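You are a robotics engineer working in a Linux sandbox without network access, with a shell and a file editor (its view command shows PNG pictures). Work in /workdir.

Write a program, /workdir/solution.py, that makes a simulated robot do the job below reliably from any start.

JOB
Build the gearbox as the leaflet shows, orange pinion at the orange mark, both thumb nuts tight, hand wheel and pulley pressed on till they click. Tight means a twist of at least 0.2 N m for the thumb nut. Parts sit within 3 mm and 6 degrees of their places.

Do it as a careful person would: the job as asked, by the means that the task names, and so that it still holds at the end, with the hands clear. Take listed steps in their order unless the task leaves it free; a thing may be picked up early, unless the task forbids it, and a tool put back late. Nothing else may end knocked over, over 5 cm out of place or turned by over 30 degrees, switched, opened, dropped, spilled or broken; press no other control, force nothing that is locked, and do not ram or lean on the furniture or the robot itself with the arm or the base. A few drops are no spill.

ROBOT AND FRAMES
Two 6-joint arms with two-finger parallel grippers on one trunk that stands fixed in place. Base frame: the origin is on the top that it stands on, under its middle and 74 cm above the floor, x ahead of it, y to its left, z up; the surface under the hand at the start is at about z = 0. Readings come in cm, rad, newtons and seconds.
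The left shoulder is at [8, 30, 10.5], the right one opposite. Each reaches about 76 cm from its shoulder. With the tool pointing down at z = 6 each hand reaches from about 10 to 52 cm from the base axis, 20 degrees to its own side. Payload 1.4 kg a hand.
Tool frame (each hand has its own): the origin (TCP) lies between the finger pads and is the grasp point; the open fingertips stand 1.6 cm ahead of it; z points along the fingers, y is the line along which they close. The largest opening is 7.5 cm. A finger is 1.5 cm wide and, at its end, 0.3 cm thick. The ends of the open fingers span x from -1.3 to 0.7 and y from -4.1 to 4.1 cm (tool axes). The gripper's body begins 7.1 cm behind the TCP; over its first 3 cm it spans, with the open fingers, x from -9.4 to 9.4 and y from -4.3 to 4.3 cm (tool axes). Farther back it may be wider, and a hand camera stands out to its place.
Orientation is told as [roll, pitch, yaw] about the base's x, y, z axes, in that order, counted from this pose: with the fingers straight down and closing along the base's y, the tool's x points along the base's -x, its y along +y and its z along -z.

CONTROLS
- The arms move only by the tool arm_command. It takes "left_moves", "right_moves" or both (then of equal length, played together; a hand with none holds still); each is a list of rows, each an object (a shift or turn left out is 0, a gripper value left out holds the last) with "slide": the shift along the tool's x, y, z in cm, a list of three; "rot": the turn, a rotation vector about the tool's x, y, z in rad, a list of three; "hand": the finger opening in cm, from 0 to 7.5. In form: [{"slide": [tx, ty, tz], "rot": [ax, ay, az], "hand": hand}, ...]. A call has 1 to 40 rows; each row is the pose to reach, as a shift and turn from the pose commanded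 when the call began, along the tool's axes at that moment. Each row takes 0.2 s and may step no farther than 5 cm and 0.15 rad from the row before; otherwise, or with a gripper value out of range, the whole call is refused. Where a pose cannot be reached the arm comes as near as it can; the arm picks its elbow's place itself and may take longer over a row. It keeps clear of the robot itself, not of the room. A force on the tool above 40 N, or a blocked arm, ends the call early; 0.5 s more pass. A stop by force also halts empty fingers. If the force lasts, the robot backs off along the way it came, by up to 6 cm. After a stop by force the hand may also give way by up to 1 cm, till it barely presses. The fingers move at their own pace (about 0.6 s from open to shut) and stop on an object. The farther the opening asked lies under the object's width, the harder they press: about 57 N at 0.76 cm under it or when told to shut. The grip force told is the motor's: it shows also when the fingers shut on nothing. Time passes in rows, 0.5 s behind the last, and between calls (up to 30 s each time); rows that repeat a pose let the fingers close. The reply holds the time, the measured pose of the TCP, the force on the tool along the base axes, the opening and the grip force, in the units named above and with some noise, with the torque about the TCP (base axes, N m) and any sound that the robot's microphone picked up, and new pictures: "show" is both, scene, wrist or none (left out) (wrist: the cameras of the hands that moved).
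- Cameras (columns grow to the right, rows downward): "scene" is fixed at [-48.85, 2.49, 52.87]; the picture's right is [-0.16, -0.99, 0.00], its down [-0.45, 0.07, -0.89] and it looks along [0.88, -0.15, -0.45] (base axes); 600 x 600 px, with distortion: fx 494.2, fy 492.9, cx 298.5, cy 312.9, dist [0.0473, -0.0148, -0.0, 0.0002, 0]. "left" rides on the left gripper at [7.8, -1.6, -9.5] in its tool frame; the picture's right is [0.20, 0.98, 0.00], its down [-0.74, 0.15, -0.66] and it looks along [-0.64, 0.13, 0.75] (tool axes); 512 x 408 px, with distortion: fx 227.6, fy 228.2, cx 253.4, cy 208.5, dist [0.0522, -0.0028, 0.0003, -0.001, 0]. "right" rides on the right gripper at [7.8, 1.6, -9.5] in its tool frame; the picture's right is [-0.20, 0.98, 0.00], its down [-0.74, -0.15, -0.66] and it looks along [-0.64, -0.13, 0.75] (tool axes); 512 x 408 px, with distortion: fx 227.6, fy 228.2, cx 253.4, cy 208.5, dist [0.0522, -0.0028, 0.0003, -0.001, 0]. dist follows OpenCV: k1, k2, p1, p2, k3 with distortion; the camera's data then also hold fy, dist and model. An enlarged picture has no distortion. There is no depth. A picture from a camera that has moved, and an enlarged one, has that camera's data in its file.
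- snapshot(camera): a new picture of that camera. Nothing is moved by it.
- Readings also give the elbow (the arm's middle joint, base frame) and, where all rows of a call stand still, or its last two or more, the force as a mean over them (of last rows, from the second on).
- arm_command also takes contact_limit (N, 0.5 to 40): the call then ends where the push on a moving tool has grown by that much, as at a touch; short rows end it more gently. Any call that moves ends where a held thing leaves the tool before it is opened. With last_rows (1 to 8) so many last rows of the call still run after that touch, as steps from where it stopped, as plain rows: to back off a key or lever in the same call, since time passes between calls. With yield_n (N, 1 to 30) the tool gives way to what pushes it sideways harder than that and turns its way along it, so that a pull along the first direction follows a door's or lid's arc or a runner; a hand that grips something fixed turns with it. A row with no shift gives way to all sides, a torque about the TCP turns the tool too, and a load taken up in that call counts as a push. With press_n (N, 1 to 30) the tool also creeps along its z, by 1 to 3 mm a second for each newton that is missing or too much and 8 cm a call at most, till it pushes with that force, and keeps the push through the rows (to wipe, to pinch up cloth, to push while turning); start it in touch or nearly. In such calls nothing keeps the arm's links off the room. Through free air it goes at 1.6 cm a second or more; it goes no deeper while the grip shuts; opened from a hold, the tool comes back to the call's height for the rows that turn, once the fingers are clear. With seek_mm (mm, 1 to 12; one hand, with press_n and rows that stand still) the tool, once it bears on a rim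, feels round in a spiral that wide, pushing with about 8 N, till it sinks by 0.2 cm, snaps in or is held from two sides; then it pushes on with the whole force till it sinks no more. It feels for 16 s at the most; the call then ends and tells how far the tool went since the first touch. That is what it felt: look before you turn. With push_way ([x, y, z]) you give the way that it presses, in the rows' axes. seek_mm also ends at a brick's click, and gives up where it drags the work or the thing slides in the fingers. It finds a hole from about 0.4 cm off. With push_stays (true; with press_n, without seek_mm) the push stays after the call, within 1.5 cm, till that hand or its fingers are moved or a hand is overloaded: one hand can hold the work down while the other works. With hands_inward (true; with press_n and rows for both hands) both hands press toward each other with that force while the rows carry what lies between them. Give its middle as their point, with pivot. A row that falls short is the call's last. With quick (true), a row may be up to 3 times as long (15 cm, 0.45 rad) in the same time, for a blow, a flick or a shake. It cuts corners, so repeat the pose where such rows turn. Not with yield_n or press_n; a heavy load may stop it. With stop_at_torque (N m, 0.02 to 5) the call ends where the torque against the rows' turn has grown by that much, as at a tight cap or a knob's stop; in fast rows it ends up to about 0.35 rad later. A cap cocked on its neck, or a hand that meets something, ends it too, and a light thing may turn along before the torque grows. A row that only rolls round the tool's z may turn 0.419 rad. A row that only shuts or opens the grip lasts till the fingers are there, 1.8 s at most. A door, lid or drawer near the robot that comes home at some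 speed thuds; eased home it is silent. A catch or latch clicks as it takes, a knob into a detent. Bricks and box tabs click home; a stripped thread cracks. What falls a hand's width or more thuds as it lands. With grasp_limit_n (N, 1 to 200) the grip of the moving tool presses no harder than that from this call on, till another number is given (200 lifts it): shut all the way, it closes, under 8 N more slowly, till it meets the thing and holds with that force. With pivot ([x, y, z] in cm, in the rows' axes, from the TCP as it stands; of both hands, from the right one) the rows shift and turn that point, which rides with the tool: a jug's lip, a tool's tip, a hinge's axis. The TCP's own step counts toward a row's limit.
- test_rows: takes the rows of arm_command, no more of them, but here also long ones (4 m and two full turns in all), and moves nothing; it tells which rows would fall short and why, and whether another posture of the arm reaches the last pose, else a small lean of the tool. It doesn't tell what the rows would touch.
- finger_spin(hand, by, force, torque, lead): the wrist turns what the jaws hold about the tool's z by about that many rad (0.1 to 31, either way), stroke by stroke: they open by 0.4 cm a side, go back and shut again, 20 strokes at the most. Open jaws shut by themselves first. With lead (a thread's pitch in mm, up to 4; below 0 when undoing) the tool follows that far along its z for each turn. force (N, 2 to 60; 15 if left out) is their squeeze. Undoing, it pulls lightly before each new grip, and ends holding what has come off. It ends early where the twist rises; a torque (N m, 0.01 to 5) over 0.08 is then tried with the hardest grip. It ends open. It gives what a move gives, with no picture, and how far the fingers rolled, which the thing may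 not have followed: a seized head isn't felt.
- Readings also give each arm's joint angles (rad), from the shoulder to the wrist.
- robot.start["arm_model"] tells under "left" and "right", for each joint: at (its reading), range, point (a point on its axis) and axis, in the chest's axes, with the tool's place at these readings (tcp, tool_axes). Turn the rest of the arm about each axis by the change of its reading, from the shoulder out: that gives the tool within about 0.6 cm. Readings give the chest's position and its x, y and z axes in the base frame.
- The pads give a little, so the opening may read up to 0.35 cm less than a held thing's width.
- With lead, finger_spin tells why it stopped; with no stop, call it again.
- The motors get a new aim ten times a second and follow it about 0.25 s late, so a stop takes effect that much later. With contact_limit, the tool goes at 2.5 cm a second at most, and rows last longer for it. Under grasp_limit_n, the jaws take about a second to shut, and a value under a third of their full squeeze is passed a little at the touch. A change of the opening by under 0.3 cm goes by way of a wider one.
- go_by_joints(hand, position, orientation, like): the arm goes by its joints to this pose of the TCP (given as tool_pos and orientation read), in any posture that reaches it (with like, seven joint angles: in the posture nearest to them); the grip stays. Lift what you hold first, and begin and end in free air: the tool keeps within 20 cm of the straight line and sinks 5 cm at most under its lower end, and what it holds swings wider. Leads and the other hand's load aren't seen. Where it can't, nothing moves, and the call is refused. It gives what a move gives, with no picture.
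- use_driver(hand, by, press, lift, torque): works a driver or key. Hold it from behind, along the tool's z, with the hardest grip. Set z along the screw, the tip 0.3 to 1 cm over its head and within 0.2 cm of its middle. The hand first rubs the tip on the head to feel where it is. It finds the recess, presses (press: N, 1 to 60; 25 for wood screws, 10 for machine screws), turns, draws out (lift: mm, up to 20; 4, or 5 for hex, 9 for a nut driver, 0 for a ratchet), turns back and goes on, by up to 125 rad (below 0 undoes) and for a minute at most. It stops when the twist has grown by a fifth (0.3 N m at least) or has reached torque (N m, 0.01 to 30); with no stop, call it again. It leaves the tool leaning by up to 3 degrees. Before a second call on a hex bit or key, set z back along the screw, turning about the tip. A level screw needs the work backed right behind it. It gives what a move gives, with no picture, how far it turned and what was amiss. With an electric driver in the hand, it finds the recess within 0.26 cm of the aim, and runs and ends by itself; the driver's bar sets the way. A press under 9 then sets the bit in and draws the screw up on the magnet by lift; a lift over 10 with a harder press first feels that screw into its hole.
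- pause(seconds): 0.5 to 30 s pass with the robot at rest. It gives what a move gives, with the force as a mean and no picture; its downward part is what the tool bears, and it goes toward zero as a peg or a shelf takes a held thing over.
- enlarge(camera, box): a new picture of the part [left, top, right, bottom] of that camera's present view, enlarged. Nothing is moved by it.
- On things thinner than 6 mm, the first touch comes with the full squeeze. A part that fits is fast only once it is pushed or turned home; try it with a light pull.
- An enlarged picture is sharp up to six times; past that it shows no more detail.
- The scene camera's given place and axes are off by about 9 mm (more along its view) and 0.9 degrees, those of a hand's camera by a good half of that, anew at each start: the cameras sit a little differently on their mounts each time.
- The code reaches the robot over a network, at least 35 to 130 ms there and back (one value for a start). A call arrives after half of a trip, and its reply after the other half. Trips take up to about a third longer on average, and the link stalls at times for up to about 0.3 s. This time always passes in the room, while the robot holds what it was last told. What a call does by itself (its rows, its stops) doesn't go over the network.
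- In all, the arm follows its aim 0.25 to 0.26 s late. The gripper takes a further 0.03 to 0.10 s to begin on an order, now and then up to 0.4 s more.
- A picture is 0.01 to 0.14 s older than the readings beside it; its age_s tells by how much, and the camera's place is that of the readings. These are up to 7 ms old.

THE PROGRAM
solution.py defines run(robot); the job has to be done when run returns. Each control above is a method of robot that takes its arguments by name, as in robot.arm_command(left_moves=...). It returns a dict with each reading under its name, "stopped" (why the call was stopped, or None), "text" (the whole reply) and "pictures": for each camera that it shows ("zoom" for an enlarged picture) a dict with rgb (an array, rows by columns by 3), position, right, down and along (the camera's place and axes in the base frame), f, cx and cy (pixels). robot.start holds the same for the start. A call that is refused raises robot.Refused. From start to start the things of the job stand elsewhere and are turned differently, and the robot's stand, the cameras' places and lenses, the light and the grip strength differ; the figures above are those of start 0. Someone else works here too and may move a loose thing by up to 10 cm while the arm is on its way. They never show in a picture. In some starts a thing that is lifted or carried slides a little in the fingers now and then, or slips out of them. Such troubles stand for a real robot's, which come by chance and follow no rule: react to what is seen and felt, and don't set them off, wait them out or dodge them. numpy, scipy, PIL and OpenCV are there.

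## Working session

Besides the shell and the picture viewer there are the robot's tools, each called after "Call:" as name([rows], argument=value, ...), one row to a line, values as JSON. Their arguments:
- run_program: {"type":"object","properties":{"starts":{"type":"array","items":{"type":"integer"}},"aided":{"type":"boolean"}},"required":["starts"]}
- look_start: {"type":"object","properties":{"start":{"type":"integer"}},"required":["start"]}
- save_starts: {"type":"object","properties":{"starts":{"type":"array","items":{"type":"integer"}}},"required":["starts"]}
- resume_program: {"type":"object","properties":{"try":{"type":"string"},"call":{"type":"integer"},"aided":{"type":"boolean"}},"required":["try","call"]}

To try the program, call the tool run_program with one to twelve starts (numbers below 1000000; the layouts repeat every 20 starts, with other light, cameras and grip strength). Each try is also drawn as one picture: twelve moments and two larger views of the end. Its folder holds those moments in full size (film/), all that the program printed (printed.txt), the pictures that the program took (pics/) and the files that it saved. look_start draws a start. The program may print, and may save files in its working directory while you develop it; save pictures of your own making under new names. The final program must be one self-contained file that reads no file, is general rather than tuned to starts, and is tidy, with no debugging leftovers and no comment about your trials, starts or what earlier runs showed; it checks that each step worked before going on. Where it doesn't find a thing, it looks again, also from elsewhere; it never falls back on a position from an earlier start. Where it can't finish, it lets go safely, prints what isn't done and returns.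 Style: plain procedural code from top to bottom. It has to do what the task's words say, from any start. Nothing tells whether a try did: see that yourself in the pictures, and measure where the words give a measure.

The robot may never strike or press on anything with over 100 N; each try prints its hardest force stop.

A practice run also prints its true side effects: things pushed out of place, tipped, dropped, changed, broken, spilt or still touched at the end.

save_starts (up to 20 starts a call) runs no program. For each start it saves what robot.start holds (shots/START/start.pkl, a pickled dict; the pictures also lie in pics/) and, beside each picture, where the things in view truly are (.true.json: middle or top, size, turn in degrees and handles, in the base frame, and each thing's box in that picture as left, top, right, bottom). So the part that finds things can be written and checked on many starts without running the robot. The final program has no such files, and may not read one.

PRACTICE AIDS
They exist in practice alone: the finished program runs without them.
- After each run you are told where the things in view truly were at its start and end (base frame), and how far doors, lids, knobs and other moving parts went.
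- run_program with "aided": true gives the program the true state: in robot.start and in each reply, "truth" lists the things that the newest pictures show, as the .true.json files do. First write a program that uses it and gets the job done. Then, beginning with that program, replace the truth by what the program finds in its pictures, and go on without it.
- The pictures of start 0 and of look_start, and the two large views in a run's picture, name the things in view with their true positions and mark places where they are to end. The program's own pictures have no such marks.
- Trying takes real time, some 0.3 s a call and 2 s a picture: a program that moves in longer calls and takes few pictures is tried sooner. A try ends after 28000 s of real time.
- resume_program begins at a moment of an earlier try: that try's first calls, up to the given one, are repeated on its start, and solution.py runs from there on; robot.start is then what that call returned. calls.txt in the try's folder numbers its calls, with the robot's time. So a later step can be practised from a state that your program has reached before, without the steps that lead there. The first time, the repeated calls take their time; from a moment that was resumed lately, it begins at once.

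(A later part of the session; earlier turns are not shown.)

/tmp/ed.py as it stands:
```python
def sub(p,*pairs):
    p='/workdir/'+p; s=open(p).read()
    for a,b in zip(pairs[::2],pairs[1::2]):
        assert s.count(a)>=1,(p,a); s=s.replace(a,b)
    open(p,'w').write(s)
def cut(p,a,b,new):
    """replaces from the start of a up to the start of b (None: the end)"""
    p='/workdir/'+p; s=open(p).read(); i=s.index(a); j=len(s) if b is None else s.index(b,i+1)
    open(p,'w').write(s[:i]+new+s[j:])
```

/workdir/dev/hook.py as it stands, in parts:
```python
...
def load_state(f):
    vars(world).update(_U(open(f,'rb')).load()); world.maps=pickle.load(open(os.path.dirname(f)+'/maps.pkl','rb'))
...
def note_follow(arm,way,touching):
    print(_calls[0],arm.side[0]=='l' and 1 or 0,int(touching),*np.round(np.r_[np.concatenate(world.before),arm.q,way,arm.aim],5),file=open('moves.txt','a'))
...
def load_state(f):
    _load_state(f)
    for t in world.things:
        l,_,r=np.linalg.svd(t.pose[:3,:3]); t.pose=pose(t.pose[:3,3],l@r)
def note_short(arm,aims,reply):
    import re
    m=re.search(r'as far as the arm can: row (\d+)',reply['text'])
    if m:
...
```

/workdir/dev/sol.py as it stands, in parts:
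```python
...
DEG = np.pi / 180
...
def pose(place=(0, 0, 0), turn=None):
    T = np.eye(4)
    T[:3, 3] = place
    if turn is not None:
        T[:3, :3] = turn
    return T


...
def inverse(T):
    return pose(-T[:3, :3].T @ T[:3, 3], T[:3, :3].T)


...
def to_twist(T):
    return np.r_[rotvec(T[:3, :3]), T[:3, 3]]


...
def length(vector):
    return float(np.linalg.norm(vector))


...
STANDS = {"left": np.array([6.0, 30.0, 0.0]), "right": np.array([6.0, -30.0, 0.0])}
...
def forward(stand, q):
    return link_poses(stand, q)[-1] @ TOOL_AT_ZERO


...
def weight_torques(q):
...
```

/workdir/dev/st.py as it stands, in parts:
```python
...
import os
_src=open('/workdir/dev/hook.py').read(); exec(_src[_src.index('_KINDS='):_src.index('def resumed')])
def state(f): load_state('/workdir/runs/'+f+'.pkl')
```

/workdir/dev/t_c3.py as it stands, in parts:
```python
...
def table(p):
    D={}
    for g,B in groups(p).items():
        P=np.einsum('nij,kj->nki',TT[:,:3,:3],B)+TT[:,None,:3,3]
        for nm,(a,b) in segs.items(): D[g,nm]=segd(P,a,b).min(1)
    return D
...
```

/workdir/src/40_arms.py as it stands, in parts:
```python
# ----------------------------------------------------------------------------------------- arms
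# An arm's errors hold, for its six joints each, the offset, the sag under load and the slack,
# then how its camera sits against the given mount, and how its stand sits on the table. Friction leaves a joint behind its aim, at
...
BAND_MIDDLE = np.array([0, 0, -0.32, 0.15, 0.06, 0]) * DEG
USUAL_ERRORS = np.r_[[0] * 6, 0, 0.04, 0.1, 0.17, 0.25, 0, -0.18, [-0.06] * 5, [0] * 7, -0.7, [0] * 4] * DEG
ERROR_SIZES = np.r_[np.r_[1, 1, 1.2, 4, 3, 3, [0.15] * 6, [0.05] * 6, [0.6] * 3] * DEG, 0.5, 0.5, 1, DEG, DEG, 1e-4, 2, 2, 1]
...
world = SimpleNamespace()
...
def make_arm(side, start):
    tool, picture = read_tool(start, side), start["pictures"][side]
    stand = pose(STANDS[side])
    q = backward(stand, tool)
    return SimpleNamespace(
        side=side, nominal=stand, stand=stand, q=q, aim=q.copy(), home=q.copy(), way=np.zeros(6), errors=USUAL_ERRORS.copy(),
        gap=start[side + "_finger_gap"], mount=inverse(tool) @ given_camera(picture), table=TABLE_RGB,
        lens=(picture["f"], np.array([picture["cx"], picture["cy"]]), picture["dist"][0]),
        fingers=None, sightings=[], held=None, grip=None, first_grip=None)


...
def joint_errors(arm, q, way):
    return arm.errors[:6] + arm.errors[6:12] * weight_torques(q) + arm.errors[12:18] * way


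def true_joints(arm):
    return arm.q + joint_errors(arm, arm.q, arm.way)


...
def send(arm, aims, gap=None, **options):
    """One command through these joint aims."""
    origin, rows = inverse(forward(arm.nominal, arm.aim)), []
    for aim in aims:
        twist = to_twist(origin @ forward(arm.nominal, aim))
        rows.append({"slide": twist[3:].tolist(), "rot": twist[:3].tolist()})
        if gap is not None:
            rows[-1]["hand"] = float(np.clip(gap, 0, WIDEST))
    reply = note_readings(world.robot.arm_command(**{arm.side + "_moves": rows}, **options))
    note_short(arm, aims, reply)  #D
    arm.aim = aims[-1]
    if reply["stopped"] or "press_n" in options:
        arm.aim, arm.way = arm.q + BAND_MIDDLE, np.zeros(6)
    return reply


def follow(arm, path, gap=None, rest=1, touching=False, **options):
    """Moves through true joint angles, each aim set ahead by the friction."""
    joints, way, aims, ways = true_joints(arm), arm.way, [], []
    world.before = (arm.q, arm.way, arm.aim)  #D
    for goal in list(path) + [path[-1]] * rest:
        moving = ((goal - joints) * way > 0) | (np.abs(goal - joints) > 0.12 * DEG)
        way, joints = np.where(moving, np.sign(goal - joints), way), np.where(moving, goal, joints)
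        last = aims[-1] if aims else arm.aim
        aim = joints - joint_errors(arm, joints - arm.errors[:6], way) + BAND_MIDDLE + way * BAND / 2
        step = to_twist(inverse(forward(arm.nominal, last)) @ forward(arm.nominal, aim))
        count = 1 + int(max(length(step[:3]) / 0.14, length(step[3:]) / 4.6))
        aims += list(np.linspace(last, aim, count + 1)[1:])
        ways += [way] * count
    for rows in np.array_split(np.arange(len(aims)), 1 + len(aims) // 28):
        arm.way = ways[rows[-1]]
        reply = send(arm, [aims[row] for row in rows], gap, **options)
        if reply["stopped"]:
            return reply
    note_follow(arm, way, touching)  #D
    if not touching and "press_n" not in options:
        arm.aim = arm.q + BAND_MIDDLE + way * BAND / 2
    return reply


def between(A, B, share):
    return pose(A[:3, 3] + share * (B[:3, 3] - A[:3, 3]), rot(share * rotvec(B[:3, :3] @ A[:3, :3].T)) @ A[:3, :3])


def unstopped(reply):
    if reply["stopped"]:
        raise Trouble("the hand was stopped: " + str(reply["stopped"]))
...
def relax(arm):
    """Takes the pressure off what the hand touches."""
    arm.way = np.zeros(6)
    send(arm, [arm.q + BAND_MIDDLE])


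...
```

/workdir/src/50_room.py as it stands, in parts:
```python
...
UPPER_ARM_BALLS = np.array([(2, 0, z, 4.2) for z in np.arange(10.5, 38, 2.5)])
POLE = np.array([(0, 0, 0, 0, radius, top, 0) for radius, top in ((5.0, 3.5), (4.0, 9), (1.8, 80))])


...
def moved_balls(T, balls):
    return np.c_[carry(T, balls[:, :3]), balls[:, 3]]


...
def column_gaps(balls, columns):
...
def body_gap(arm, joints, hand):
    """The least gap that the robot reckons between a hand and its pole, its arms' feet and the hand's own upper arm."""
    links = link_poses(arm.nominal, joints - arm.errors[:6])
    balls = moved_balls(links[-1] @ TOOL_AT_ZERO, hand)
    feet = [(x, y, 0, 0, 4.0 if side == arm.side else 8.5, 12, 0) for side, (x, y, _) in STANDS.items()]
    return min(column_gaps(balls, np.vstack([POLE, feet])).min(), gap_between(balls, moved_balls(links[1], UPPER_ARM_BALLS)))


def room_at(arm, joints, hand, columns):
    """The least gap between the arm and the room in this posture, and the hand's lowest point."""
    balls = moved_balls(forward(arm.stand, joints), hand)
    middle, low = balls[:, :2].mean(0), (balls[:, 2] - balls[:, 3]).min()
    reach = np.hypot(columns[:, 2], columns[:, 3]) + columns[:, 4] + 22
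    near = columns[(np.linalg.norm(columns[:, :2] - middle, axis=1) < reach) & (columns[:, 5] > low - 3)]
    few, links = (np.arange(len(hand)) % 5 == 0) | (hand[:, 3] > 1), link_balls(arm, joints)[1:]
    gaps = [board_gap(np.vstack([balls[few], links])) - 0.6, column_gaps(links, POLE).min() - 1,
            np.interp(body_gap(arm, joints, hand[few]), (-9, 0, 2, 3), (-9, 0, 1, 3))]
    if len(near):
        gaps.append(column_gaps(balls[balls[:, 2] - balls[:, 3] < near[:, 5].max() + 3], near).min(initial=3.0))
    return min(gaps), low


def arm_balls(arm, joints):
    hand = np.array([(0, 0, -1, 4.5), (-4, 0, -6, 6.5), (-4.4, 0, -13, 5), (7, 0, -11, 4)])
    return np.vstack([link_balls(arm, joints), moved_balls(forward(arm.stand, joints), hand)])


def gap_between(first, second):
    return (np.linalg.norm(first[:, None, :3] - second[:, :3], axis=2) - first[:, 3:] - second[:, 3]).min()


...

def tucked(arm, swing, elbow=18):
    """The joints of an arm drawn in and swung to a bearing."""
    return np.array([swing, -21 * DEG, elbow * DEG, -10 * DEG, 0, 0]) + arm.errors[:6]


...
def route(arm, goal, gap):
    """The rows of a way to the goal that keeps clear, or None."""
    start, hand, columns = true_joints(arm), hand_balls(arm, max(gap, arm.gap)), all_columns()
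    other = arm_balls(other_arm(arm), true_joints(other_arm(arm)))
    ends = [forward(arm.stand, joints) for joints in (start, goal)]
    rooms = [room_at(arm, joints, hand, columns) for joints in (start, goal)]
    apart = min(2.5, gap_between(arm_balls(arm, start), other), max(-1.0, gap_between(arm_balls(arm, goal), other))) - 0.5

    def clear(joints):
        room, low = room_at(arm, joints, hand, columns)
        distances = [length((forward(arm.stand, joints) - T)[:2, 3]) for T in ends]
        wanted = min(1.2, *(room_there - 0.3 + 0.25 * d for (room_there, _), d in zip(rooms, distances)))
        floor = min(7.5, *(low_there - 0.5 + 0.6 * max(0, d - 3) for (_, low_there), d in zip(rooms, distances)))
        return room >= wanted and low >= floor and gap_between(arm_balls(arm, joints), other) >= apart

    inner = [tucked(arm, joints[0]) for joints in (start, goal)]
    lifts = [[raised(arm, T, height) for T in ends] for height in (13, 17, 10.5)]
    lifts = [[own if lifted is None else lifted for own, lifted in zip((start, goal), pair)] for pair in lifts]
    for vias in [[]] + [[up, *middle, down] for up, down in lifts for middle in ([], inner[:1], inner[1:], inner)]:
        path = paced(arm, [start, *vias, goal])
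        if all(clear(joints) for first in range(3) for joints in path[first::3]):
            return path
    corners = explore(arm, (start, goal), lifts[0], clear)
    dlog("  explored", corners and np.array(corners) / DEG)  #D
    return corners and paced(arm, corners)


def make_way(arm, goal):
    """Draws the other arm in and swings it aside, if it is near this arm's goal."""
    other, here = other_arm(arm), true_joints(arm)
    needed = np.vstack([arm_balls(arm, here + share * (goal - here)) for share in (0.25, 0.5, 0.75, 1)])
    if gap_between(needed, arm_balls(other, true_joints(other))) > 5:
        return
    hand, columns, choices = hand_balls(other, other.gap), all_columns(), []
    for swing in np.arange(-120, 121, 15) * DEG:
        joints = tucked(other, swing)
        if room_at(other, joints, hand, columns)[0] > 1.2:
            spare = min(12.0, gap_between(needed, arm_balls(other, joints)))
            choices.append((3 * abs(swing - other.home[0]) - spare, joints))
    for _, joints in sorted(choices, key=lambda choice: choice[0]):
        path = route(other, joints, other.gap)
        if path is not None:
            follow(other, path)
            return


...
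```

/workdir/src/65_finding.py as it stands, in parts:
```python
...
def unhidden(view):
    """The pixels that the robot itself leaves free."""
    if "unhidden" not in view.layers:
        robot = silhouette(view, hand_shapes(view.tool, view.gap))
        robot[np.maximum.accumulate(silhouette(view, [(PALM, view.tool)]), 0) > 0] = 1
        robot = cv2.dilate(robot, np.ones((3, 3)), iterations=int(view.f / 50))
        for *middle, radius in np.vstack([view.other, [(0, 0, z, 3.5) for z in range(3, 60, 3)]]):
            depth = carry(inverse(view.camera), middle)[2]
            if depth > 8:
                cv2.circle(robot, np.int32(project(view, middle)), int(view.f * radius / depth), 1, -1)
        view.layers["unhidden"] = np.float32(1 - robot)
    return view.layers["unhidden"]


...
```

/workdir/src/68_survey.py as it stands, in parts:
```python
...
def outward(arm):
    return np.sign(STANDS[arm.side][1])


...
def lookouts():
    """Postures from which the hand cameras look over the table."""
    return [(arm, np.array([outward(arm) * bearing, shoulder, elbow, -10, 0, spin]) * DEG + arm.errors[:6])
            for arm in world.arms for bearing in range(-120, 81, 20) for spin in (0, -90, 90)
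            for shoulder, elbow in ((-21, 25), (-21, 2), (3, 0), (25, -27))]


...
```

```bash
cd /workdir && cat > /tmp/e1.py <<'E'
exec(open('/workdir/dev/ed.py').read())
cut('src/40_arms.py',"# An arm's errors hold","USUAL_ERRORS",'''# An arm's errors hold, for its six joints each, the offset, the sag under load and the slack, then
# how its camera sits against the given mount, and how its stand sits on the table. Friction leaves
# a joint behind its aim, according to the way it went last; its lag is what it did beyond that.

FRICTION = np.array([0.29, 0.3, 0.31, 0.62, 0.56, 0.56]) * DEG
FRICTION_MIDDLE = np.array([0, 0.1, -0.1, 0.1, 0.05, 0]) * DEG
''')
sub('src/40_arms.py',"way=np.zeros(6), errors=USUAL_ERRORS.copy(),\n        gap=","way=np.zeros(6), lag=np.zeros(6),\n        checks=10, errors=USUAL_ERRORS.copy(), gap=",
"def true_joints(arm):",'''def lead(q, way):
    """How far the aim has to lie ahead of the readings at which the joints are to rest."""
    torques = weight_torques(q) * DEG
    return way * (FRICTION + 0.09 * np.abs(torques)) + FRICTION_MIDDLE - 0.03 * torques


def true_joints(arm):''')
cut('src/40_arms.py',"    arm.aim = aims[-1]\n    if reply","def between(",'''    arm.aim = aims[-1]
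    if "out of reach" in reply["text"]:
        reply = {**reply, "stopped": "it cannot go there"}
    if reply["stopped"]:
        arm.aim, arm.way, arm.lag, arm.checks = arm.q, np.zeros(6), np.zeros(6), 0
    return reply


def follow(arm, path, gap=None, rest=1, touching=False, **options):
    """Moves through true joint angles, each aim set ahead by the friction."""
    start, way, aims, ways = true_joints(arm), arm.way, [], []
    joints = start
    world.before = (arm.q, arm.way, arm.aim)  #D
    for goal in list(path) + [path[-1]] * rest:
        moving = ((goal - joints) * way > 0) | (np.abs(goal - joints) > 0.12 * DEG)
        way, joints = np.where(moving, np.sign(goal - joints), way), np.where(moving, goal, joints)
        q, lag = joints - joint_errors(arm, joints - arm.errors[:6], way), 0.8 * arm.lag * np.exp(-np.abs(joints - start) / DEG)
        last, aim = aims[-1] if aims else arm.aim, q + lead(q, way) + lag
        step = to_twist(inverse(forward(arm.nominal, last)) @ forward(arm.nominal, aim))
        count = 1 + int(max(length(step[:3]) / 0.14, length(step[3:]) / 4.6))
        aims += list(np.linspace(last, aim, count + 1)[1:])
        ways += [way] * count
    for rows in np.array_split(np.arange(len(aims)), 1 + len(aims) // 28):
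        arm.way, arm.lag = ways[rows[-1]], lag
        reply = send(arm, [aims[row] for row in rows], gap, **options)
        if reply["stopped"]:
            return reply
    note_follow(arm, way, touching)  #D
    if not touching:
        arm.checks += 1
        lag = arm.aim - arm.q - lead(arm.q, way)
        arm.aim, arm.lag = arm.aim - lag / arm.checks, np.clip(lag - lag / arm.checks, -DEG, DEG)
    return reply


''')
sub('src/40_arms.py',"""    arm.way = np.zeros(6)
    send(arm, [arm.q + BAND_MIDDLE])""","""    arm.way, arm.lag = np.zeros(6), np.zeros(6)
    send(arm, [arm.q + lead(arm.q, arm.way)])""")
sub('src/50_room.py',"((5.0, 3.5), (4.0, 9), (1.8, 80))])\n","((5.0, 3.5), (4.0, 9), (2.0, 13))])\nMAST_BALLS = np.array([(-0.38 * (z - 10), 0, z, 2.3) for z in np.arange(10, 60, 2.5)])\n",
"""    feet = [(x, y, 0, 0, 4.0 if side == arm.side else 8.5, 12, 0) for side, (x, y, _) in STANDS.items()]
    return min(column_gaps(balls, np.vstack([POLE, feet])).min(), gap_between(balls, moved_balls(links[1], UPPER_ARM_BALLS)))""",
"""    feet = [(x, y, 0, 0, 4.0, 12, 0) if side == arm.side else (x, y, 0, 0, 9.0, 20, 0) for side, (x, y, _) in STANDS.items()]
    above = np.vstack([MAST_BALLS, moved_balls(links[1], UPPER_ARM_BALLS)])
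    return min(column_gaps(balls, np.vstack([POLE, feet])).min(), gap_between(balls, above))""",
"column_gaps(links, POLE).min() - 1,","gap_between(links, MAST_BALLS) - 2,",
"""def tucked(arm, swing, elbow=18):
    \"\"\"The joints of an arm drawn in and swung to a bearing.\"\"\"
    return np.array([swing, -21 * DEG, elbow * DEG, -10 * DEG, 0, 0]) + arm.errors[:6]""",
"""def tucked(arm, swing, elbow=18, shoulder=-21, spin=0):
    \"\"\"The joints of an arm with its hand held high, swung to a bearing. The other angles are in degrees.\"\"\"
    return np.r_[swing, np.array([shoulder, elbow, -10, 0, spin]) * DEG] + arm.errors[:6]""",
"apart = min(2.5, gap_between","apart = min(5.0, gap_between",
"""    if gap_between(needed, arm_balls(other, true_joints(other))) > 5:""","""    if gap_between(needed, arm_balls(other, true_joints(other))[2:]) > 8:""",
"""    for swing in np.arange(-120, 121, 15) * DEG:
        joints = tucked(other, swing)
        if room_at(other, joints, hand, columns)[0] > 1.2:
            spare = min(12.0, gap_between(needed, arm_balls(other, joints)))
            choices.append((3 * abs(swing - other.home[0]) - spare, joints))""",
"""    for joints in [tucked(other, swing, *bend) for swing in np.arange(-105, 106, 15) * DEG for bend in ((18, -21), (-8, 6))]:
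        if room_at(other, joints, hand, columns)[0] > 1.2:
            spare = min(14.0, gap_between(needed, arm_balls(other, joints)[2:]))
            choices.append((2 * length(joints - tucked(other, other.home[0])) - spare, joints))""")
sub('src/65_finding.py',"[(0, 0, z, 3.5) for z in range(3, 60, 3)]","MAST_BALLS + (0, 0, 0, 0.5), (0, 0, 4, 4)")
sub('src/68_survey.py',"""    return [(arm, np.array([outward(arm) * bearing, shoulder, elbow, -10, 0, spin]) * DEG + arm.errors[:6])
            for arm in world.arms for bearing in range(-120, 81, 20) for spin in (0, -90, 90)""",
"""    return [(arm, tucked(arm, outward(arm) * bearing * DEG, elbow, shoulder, spin))
            for arm in world.arms for bearing in range(-115, 81, 15) for spin in (0, -90, 90)""")
sub('dev/hook.py',"        l,_,r=np.linalg.svd(t.pose[:3,:3]); t.pose=pose(t.pose[:3,3],l@r)\n","        l,_,r=np.linalg.svd(t.pose[:3,:3]); t.pose=pose(t.pose[:3,3],l@r)\n    for a in world.arms:\n        if not hasattr(a,'lag'): a.lag=np.zeros(6); a.checks=0\n")
sub('dev/st.py',"def state(f): load_state('/workdir/runs/'+f+'.pkl')","def state(f):\n    load_state('/workdir/runs/'+f+'.pkl')\n    for a in world.arms:\n        if not hasattr(a,'lag'): a.lag=np.zeros(6); a.checks=0")
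E
python3 /tmp/e1.py; grep -n "BAND" src/*.py; grep -v '!!' runs/027_start77/dlog.txt | sed 's/array//g' | grep -E "leaflets|rack \[|cover|^\[6[0-9] [0-9]+s\]    " | cut -c1-150; ls runs/027_start77/state* | tail -20 | tr '\n' ' '; tail -5 runs/027_start77/dlog.txt | cut -c1-150
```

```text
[14 19s] leaflets [(2.44, ([ 51.18, -10.17]), -95), (2.22, ([59.63, 42.91]), 7), (1.83, ([ 48.47, -60.18]), -105)]
[30 42s] leaflets [(2.62, ([ 53.5, -13.5]), -90), (2.37, ([55.6 , 42.88]), 7), (2.29, ([-1. ,  5.5]), 90)]
[64 114s] cover 0.82 [47.09 -9.65] 87.5
[64 114s] rack [(1.79, ([41.5, 11. ]), 90), (1.3, ([ 36.36, -65.39]), 92)]
[64 114s]    spacer 0.76 [([40.25, -7.16])] 4
[64 114s]    spacer 0.77 [([34.79,  9.91])] 4
[64 114s]    spacer 0.70 [([48.85, 23.52])] 4
[64 114s]    spacer 0.68 [([49.37,  8.45])] 4
[64 114s]    sleeve 0.75 [([20.63,  7.51])] 4
[64 114s]    sleeve 0.60 [([49.27, 31.18])] 4
[64 114s]    pinion 0.77 [([ 27.69, -28.64])] 4
[64 114s]    double gear 0.72 [([ 33.14, -35.23])] 4
[64 114s]    double gear 0.77 [([ 35.25, -27.58])] 4
[64 114s]    output gear 0.76 [([ 18.73, -28.5 ])] 4
[64 114s]    thumb nut 0.76 [([ 45.11, -34.22])] 4
[64 114s]    thumb nut 0.71 [([ 50.14, -30.33])] 4
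[64 114s]    hand wheel 0.68 [([ 44.93, -52.2 ])] 4
[64 114s]    pulley 0.64 [([ 35.47, -47.04])] 4
[64 114s] leaflets [(2.47, ([ 47.59, -25.37]), -70), (2.42, ([-1.5,  1. ]), 90), (2.41, ([55.1 , 42.82]), 7)]
[74 143s] rack [(1.85, ([42.5, 11. ]), 90), (0.76, ([ 39.61, -39.18]), 107)]
runs/027_start77/state123.pkl runs/027_start77/state147.pkl runs/027_start77/state170.pkl runs/027_start77/state195.pkl runs/027_start77/state220.pkl runs/027_start77/state64.pkl runs/027_start77/state97.pkl [216 402s]   home mm [0.7  0.51 0.46] F [1.2, 0.5, 6.3]
[220 406s]   base found 0.75/126 moved mm [0.07 0.59 0.06] turned 0.19
[220 406s]   seated lower spacer on axle 4 found 0.81/69 off mm [-0.18 -0.16 -0.02]
[220 406s] == upper spacer on axle 4 cpu 53
[221 419s] cpu 60
```

```bash
cd /workdir; wc -l src/*.py; cat src/70_handling.py
```

```text
   147 src/10_geometry.py
   132 src/20_shapes.py
   187 src/30_vision.py
   192 src/40_arms.py
   262 src/50_room.py
   146 src/60_calibration.py
   235 src/65_finding.py
   118 src/68_survey.py
   278 src/70_handling.py
   420 src/80_building.py
  2117 total


# ------------------------------------------------------------------------------ choosing a grip
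# A grip is the pose of the thing in the tool frame. A station is a pose at which a thing is to be
# held, with how far the hand must be able to rise from there and how wide its fingers will open.

def grip_of(kind, lean, roll=0.0):
    turn = tool_turn(0, lean, roll)
    height = kind.low + 0.48 * np.cos(lean) + 0.62 * abs(np.sin(lean))
    return inverse(pose((0, 0, height) - turn[:, 2], turn))


def opening(kind, spare=1.4):
    return min(WIDEST, kind.width + spare)


def station(kind, T, rise=None):
    """A station on the table, or with a rise given, on the base."""
    clear = 2.2 if kind in (AXLE, COVER) else min(2.5, kind.height - kind.low + 0.8)
    return SimpleNamespace(pose=T, rise=rise or clear, gap=opening(kind, 0.7 if rise else 1.4), weight=1 if rise else 0.5)


def reach_cost(arm, T):
    """How awkward a tool pose is for the arm, or None if it is out of reach."""
    joints = joints_for(arm, T, 0.025)
    if joints is None:
        return None
    q = joints - arm.errors[:6]
    spare = np.minimum(q - JOINT_LOW, JOINT_HIGH - q)
    failures = sum(other is arm and length((T - tool)[:2, 3]) < 3 and length(T[:3, :3] - tool[:3, :3]) < 0.5
                   for other, tool in world.failures)
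    return 0.2 * q[5] ** 2 + 0.6 * q[4] ** 2 + 5 * max(0, 0.35 - spare[2]) + 8 * np.maximum(0, 0.1 - spare).sum() + 2 * failures


def best_posture(arm, thing, grip, stop):
    """The cost and the tool pose of the best way to hold a thing at a station."""
    kind, choices = thing.kind, []
    for spin in (0, np.pi) if kind is COVER else np.arange(36) * 10 * DEG:
        tool = stop.pose @ upright(0, 0, 0, spin) @ inverse(grip)
        costs = [reach_cost(arm, shifted(tool, (0, 0, z))) for z in (stop.rise, 0)]
        if None not in costs:
            choices.append((max(costs), tool))
    hand, columns, best = hand_balls(arm, stop.gap, False), all_columns([thing]), (np.inf, None)
    point = carry(stop.pose, (0, 0, kind.low / 2 + 0.3))
    aside = columns[np.linalg.norm(columns[:, :2] - point[:2], axis=1) > 0.5]
    for cost, tool in sorted(choices, key=lambda choice: choice[0]):
        if cost > best[0]:
            break
        room = min(room_at(arm, joints_for(arm, shifted(tool, (0, 0, z))), hand, columns)[0] for z in (0, 1.5, stop.rise))
        body = moved_balls(tool, hand[hand[:, 3] > 0])
        sight = np.c_[point + np.outer(np.linspace(0.15, 0.9, 12), carry(tool, arm.mount[:3, 3]) - point), np.full(12, 0.4)]
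        cost += 2.5 * max(0, 0.9 - room) + 0.3 * (column_gaps(sight, aside).min(1) < 0).sum()
        if room > 0.12 and (body[:, 2] - body[:, 3]).min() > 0.6 and cost < best[0]:
            best = (cost, tool)
    return best


def best_grip(arm, thing, stations, limit=np.inf):
    """The cheapest grip by which an arm can hold a thing at all of the stations, if under the limit."""
    kind, best = thing.kind, SimpleNamespace(cost=limit, tool=None)
    rolls = (0, 6, -6, 12, -12) if kind is COVER else (0,)
    tilts = [(lean, roll) for lean in (0, 6, -6, 12, -12, 18, -18, 24, -24, 30, 36, 42) for roll in rolls]
    for lean, roll in sorted(tilts, key=lambda tilt: np.hypot(tilt[0], 2 * tilt[1])):
        grip, cost, tools = grip_of(kind, lean * DEG, roll * DEG), (lean / 20) ** 2 + (roll / 10) ** 2, []
        for stop in stations:
            if cost < best.cost:
                more, tool = best_posture(arm, thing, grip, stop)
                cost, tools = cost + stop.weight * more, tools + [tool]
        if cost < best.cost:
            best = SimpleNamespace(cost=cost, arm=arm, thing=thing, grip=grip, tool=tools[0])
    return best


def resting_places(thing, arms):
    """Stations at which a thing can be set down, those first that suit the arms best."""
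    kind = thing.kind
    if kind is COVER:
        return [station(kind, shifted(world.rest.pose, (0, 0, REST.height)))]
    if kind is AXLE:
        holes = [world.rack.pose @ pose((x, 0, 0.4)) for x in RACK_X]
        return [station(kind, T) for T in holes if all(length((T - other.pose)[:2, 3]) > 1 for other in things_of(AXLE, "loose"))]
    reach = int((kind.radius + 2.5) / CELL) * 2 + 1
    bare = cv2.erode(cv2.blur(world.maps["table"], (3, 3)), np.ones((reach, reach))) > 0.55
    cells = GROUND[::6, ::6][bare[::6, ::6]]
    balls = np.c_[cells, np.zeros(len(cells))]
    room = column_gaps(balls, all_columns([thing]) + (0, 0, 0, 0, 0, 99, 0)).min(1) - kind.radius
    costs = sum((np.linalg.norm(cells - arm.stand[:3, 3], axis=1) - 30) ** 2 for arm in arms) / 40 + 1.5 * np.maximum(0, 7 - room)
    order = [index for index in np.argsort(costs)[:60] if room[index] > 3 and board_gap(balls[index:index + 1]) > kind.radius + 6]
    return [station(kind, pose(cells[index])) for index in order[:12:2]]


# ------------------------------------------------------------------------------------ measuring

def occluders(skip, near, change=np.eye(4)):
    """The shapes and poses of the things near a place, which may hide others in a picture."""
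    return [(thing.kind.shape, change @ thing.pose) for thing in standing_things(skip)
            if length(thing.pose[:2, 3] - near[:2]) < 7 + thing.kind.radius]


def fit_part(view, kind, guess, slack, search, others):
    """Fits a part, trying the turns of its teeth."""
    toothy = kind.period > 0 and kind is not COVER
    slack = np.r_[slack[:2], kind.period / 3 if toothy else slack[2] if kind is COVER else 1e-3, slack[3:]]
    starts = [guess @ upright(0, 0, 0, share * kind.period) for share in ((0, -1 / 3, 1 / 3) if toothy else (0,))]
    return max((fit(view, kind.shape, start, slack, search, others) for start in starts), key=lambda result: result.found)


def measure_rack(view, search):
    """Notes the pose of the rack with the axles in it. Tells whether it is there."""
    axles = [inverse(world.rack.pose) @ thing.pose for thing in world.things if thing.holder is world.rack]
    pieces = [piece(carry(T, part.corners), part.colour, part.column) for T in axles for part in AXLE.shape.pieces]
    shape = make_shape(RACK.shape.pieces + pieces, 0.3)
    others = occluders([thing for thing in world.things if thing.kind in (RACK, AXLE)], world.rack.pose[:3, 3])
    result = fit(view, shape, world.rack.pose, (0.004, 0.004, 0.05, 1, 1, 0.1), search, others)
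    dlog("  rack found %.2f/%d" % (result.found, result.points), "moved mm", (result.pose - world.rack.pose)[:3, 3] * 10)  #D
    if result.found > 0.25:
        move_with(world.rack, result.pose)
    return result.found > 0.25


def sees_standing(arm, thing, margin, search):
    """Looks closely at a loose thing and notes its pose. Tells whether it is there."""
    kind, racked = thing.kind, thing.holder is world.rack
    view = look(arm, carry(thing.pose, kind.hull), margin + 2.5 * racked)
    keep(view, "stand " + kind.name, guess=thing.pose, kind=kind.name, things=[(t.kind.name, t.pose) for t in standing_things()])  #D
    if racked and not measure_rack(view, search * 1.6):
        return False
    slack, search = ((0.012, 0.012, 0, 0.12, 0.12, 0.03), 0.25) if racked else ((0.004, 0.004, 0.05, 1, 1, 0.12), search)
    result = fit_part(view, kind, thing.pose, slack, search, occluders([thing], thing.pose[:3, 3]))
    match = match_part(view, kind, result.pose) if kind in ROUND_PARTS else 1.0
    dlog("  stand", kind.name, "found %.2f/%d match %.2f" % (result.found, result.points, match), "moved mm", (result.pose - thing.pose)[:3, 3] * 10, "z %.2f" % result.pose[2, 3])  #D
    if result.found > 0.25 and match > (0.15 if result.found > 0.7 else 0.35):
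        thing.pose = result.pose
        return True
    return racked


def measure_standing(arm, thing, margin, search):
    """Notes the pose of a loose thing, from a second picture if need be. Raises Trouble if it is not there."""
    if sees_standing(arm, thing, margin, search):
        return
    note_readings(world.robot.pause(seconds=0.5))
    if sees_standing(arm, thing, margin + 1, search + 0.6):
        return
    world.mistakes.append((thing.kind, thing.pose[:3, 3]))
    for other in world.things:
        if other is thing or thing.holder is world.rack and (other is world.rack or other.holder is world.rack):
            other.state = "lost"
    raise Trouble("the " + thing.kind.name + " is not where it was")


def measure_held(arm, view):
    """Notes how the held thing sits in the fingers. A large slide is believed only if it shows clearly."""
    kind, guess = arm.held.kind, view.tool @ arm.first_grip
    near = fit_part(view, kind, guess, (0.006, 0.012, 0.01, 0.12, 0.06, 0.05), 0.25, [])
    far = fit_part(view, kind, guess, (0.01, 0.08, 0.02, 0.4, 0.08, 0.4), 0.9, [])
    dlog("  held", kind.name, "found %.2f/%d wide %.2f" % (near.found, near.points, far.found), "moved mm", (inverse(view.tool) @ near.pose - arm.first_grip)[:3, 3] * 10, "wide", (inverse(view.tool) @ far.pose - arm.first_grip)[:3, 3] * 10, to_twist(inverse(guess) @ far.pose)[:2] / DEG, "gap", arm.gap)  #D
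    if far.found > max(near.found + 0.2, 0.7 if kind is AXLE else 0.45):
        say("slid", kind.name, (inverse(view.tool) @ far.pose - arm.first_grip)[:3, 3] * 10, to_twist(inverse(guess) @ far.pose)[:2] / DEG)  #D
        arm.grip = arm.first_grip = inverse(view.tool) @ far.pose
    elif near.found > 0.45:
        arm.grip = inverse(view.tool) @ near.pose


# ----------------------------------------------------------------------------- picking, putting

def holding(arm):
    return abs(arm.gap - arm.held.kind.width + 0.1) < 0.4


def foot_now(arm):
    return tool_now(arm) @ arm.grip


def over(arm, T, height, like=None):
    """The tool pose that holds the held thing at a height over T, turned as it is now or in a like pose."""
    spin = wrap(heading((tool_now(arm) if like is None else like) @ arm.grip) - heading(T))
    spin = round(spin / np.pi) * np.pi if arm.held.kind is COVER else spin
    return T @ upright(0, 0, height, spin) @ inverse(arm.grip)


def lift(arm, height):
    """Draws the hand straight up as far as the arm allows, and leaning from there on."""
    here = tool_now(arm)
    steps = np.linspace(0, height, int(height / 0.8) + 2)[1:]
    path = [joints_for(arm, shifted(here, (0, 0, z)), -0.02) for z in steps]
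    path = [raised(arm, here, here[2, 3] + z) if joints is None else joints for joints, z in zip(path, steps)]
    corners = [true_joints(arm)] + [joints for joints in path if joints is not None]
    unstopped(follow(arm, [row for a, b in zip(corners, corners[1:]) for row in np.linspace(a, b, 2 + int(length(b - a) / 0.08))[1:]] or corners))


def shut_on(arm, thing):
    """Shuts the fingers on a thing between them."""
    grip, period = inverse(tool_now(arm)) @ thing.pose, thing.kind.period
    askew = np.arctan2(grip[1, 0], grip[1, 1])
    grip = grip @ upright(0, 0, 0, -(round(askew / period) * period if period else askew))
    set_fingers(arm, 0)
    grip[1, 3] = grip[1, 3] if thing.holder is world.base else -grip[1, 2] * (thing.kind.low + 0.5)
    arm.held, arm.grip, arm.first_grip, thing.state = thing, grip, grip, "held"
    dlog("  shut: gap %.2f" % arm.gap, "grip N", world.last[arm.side + "_grasp_force"])  #D
    if not holding(arm):
        raise Trouble("the fingers missed the " + thing.kind.name)


def reach_for(plan, measure):
    """Brings the open fingers down round a thing, measuring it from afar and from close by."""
    arm, thing, kind = plan.arm, plan.thing, plan.thing.kind
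    offset, first_heading = (plan.tool - thing.pose)[:3, 3], heading(thing.pose)

    def grip_pose(height):
        turn = rot((0, 0, wrap(heading(thing.pose) - first_heading) * (kind is COVER)))
        return pose(thing.pose[:3, 3] + turn @ offset + (0, 0, height), turn @ plan.tool[:3, :3])

    world.attempted = (arm, plan.tool)
    top = STUD_TOP if thing.holder is world.base else thing.pose[2, 3] + kind.height
    above = top + 1.5 - thing.pose[2, 3] - kind.low
    travel(arm, raised(arm, plan.tool, plan.tool[2, 3] + above), opening(kind, 0.9 if thing.holder is world.base else 1.4))
    measure(arm, thing, 2.0, 1.2)
    travel(arm, raised(arm, grip_pose(0), grip_pose(above)[2, 3]))
    slide_to(arm, grip_pose(0.7), 0.8)
    measure(arm, thing, 0.8, 0.4)
    settle(arm, grip_pose(0.5))
    slide_to(arm, grip_pose(0), 0.25)
    if length((tool_now(arm) - grip_pose(0))[:3, 3]) > 0.2:
        dlog("  near grip, off mm", (tool_now(arm) - grip_pose(0))[:3, 3] * 10, "F", world.last[arm.side + "_wrist_force"])  #D
        slide_to(arm, grip_pose(0), 0.15)
    dlog("  at grip, off mm", (tool_now(arm) - grip_pose(0))[:3, 3] * 10, "F", world.last[arm.side + "_wrist_force"])  #D
    if length((tool_now(arm) - grip_pose(0))[:3, 3]) > 0.5:
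        raise Trouble("the fingers do not get round the " + kind.name)


def pick(plan):
    arm, thing = plan.arm, plan.thing
    dlog("pick", thing.kind.name, arm.side, "cost %.1f lean %.0f" % (plan.cost, np.arccos(-plan.grip[2, 2]) / DEG), thing.pose[:3, 3])  #D
    reach_for(plan, measure_standing)
    thing.holder = None
    shut_on(arm, thing)
    slide_to(arm, shifted(tool_now(arm), (0, 0, station(thing.kind, thing.pose).rise)), 0.6)
    if not holding(arm):
        raise Trouble("the " + thing.kind.name + " slipped out")


def let_go(arm, holder, rise):
    """Opens the fingers and draws them up clear of the thing."""
    relax(arm)
    thing = arm.held
    thing.pose, thing.state, thing.holder = foot_now(arm), "built" if holder is world.base else "loose", holder
    arm.held = None
    set_fingers(arm, opening(thing.kind, 0.8))
    lift(arm, rise)


def put_down(arm, stops):
    """Sets the held thing down at the first of the stations that the arm can serve."""
    thing, kind = arm.held, arm.held.kind
    choices = [(*best_posture(arm, thing, arm.grip, stop), stop, rank) for rank, stop in enumerate(stops)]
    cost, tool, stop, _ = min(choices, key=lambda choice: choice[0] + choice[3], default=(np.inf, None, None, 0))
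    if tool is None:
        raise Trouble("there is no place to put the " + kind.name)
    dlog("put down", kind.name, stop.pose[:3, 3], "cost %.1f" % cost)  #D
    world.attempted = (arm, tool)
    travel(arm, raised(arm, tool, tool[2, 3] + stop.rise + 1))
    view = look(arm, carry(stop.pose, kind.hull * (1, 1, 2)), 3.5)
    measure_held(arm, view)
    if kind is AXLE:
        before = world.rack.pose
        measure_rack(view, 0.6)
        stop.pose = world.rack.pose @ inverse(before) @ stop.pose
    elif kind is not COVER and share_of(view, "table", carry(stop.pose, np.vstack([ring(r, r, 0) for r in (kind.radius, kind.radius + 1)]))) < 0.3:
        raise Trouble("the place for the " + kind.name + " is not free")
    slide_to(arm, over(arm, stop.pose, 1.9 if kind is AXLE else 0.6, tool), 0.8)
    settle(arm, over(arm, stop.pose, 1.9 if kind is AXLE else 0.6))
    slide_to(arm, over(arm, stop.pose, -0.3), 0.15, touching=True)
    dlog("  down mm", (foot_now(arm) - stop.pose)[:3, 3] * 10, "F", world.last[arm.side + "_wrist_force"])  #D
    if (foot_now(arm) - stop.pose)[2, 3] > 0.6:
        raise Trouble("the " + kind.name + " does not go down")
    let_go(arm, world.rack if kind is AXLE else None, kind.height - kind.low + 1)
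    thing.pose = stop.pose if kind is AXLE else level(thing.pose, stop.pose[2, 3])
```

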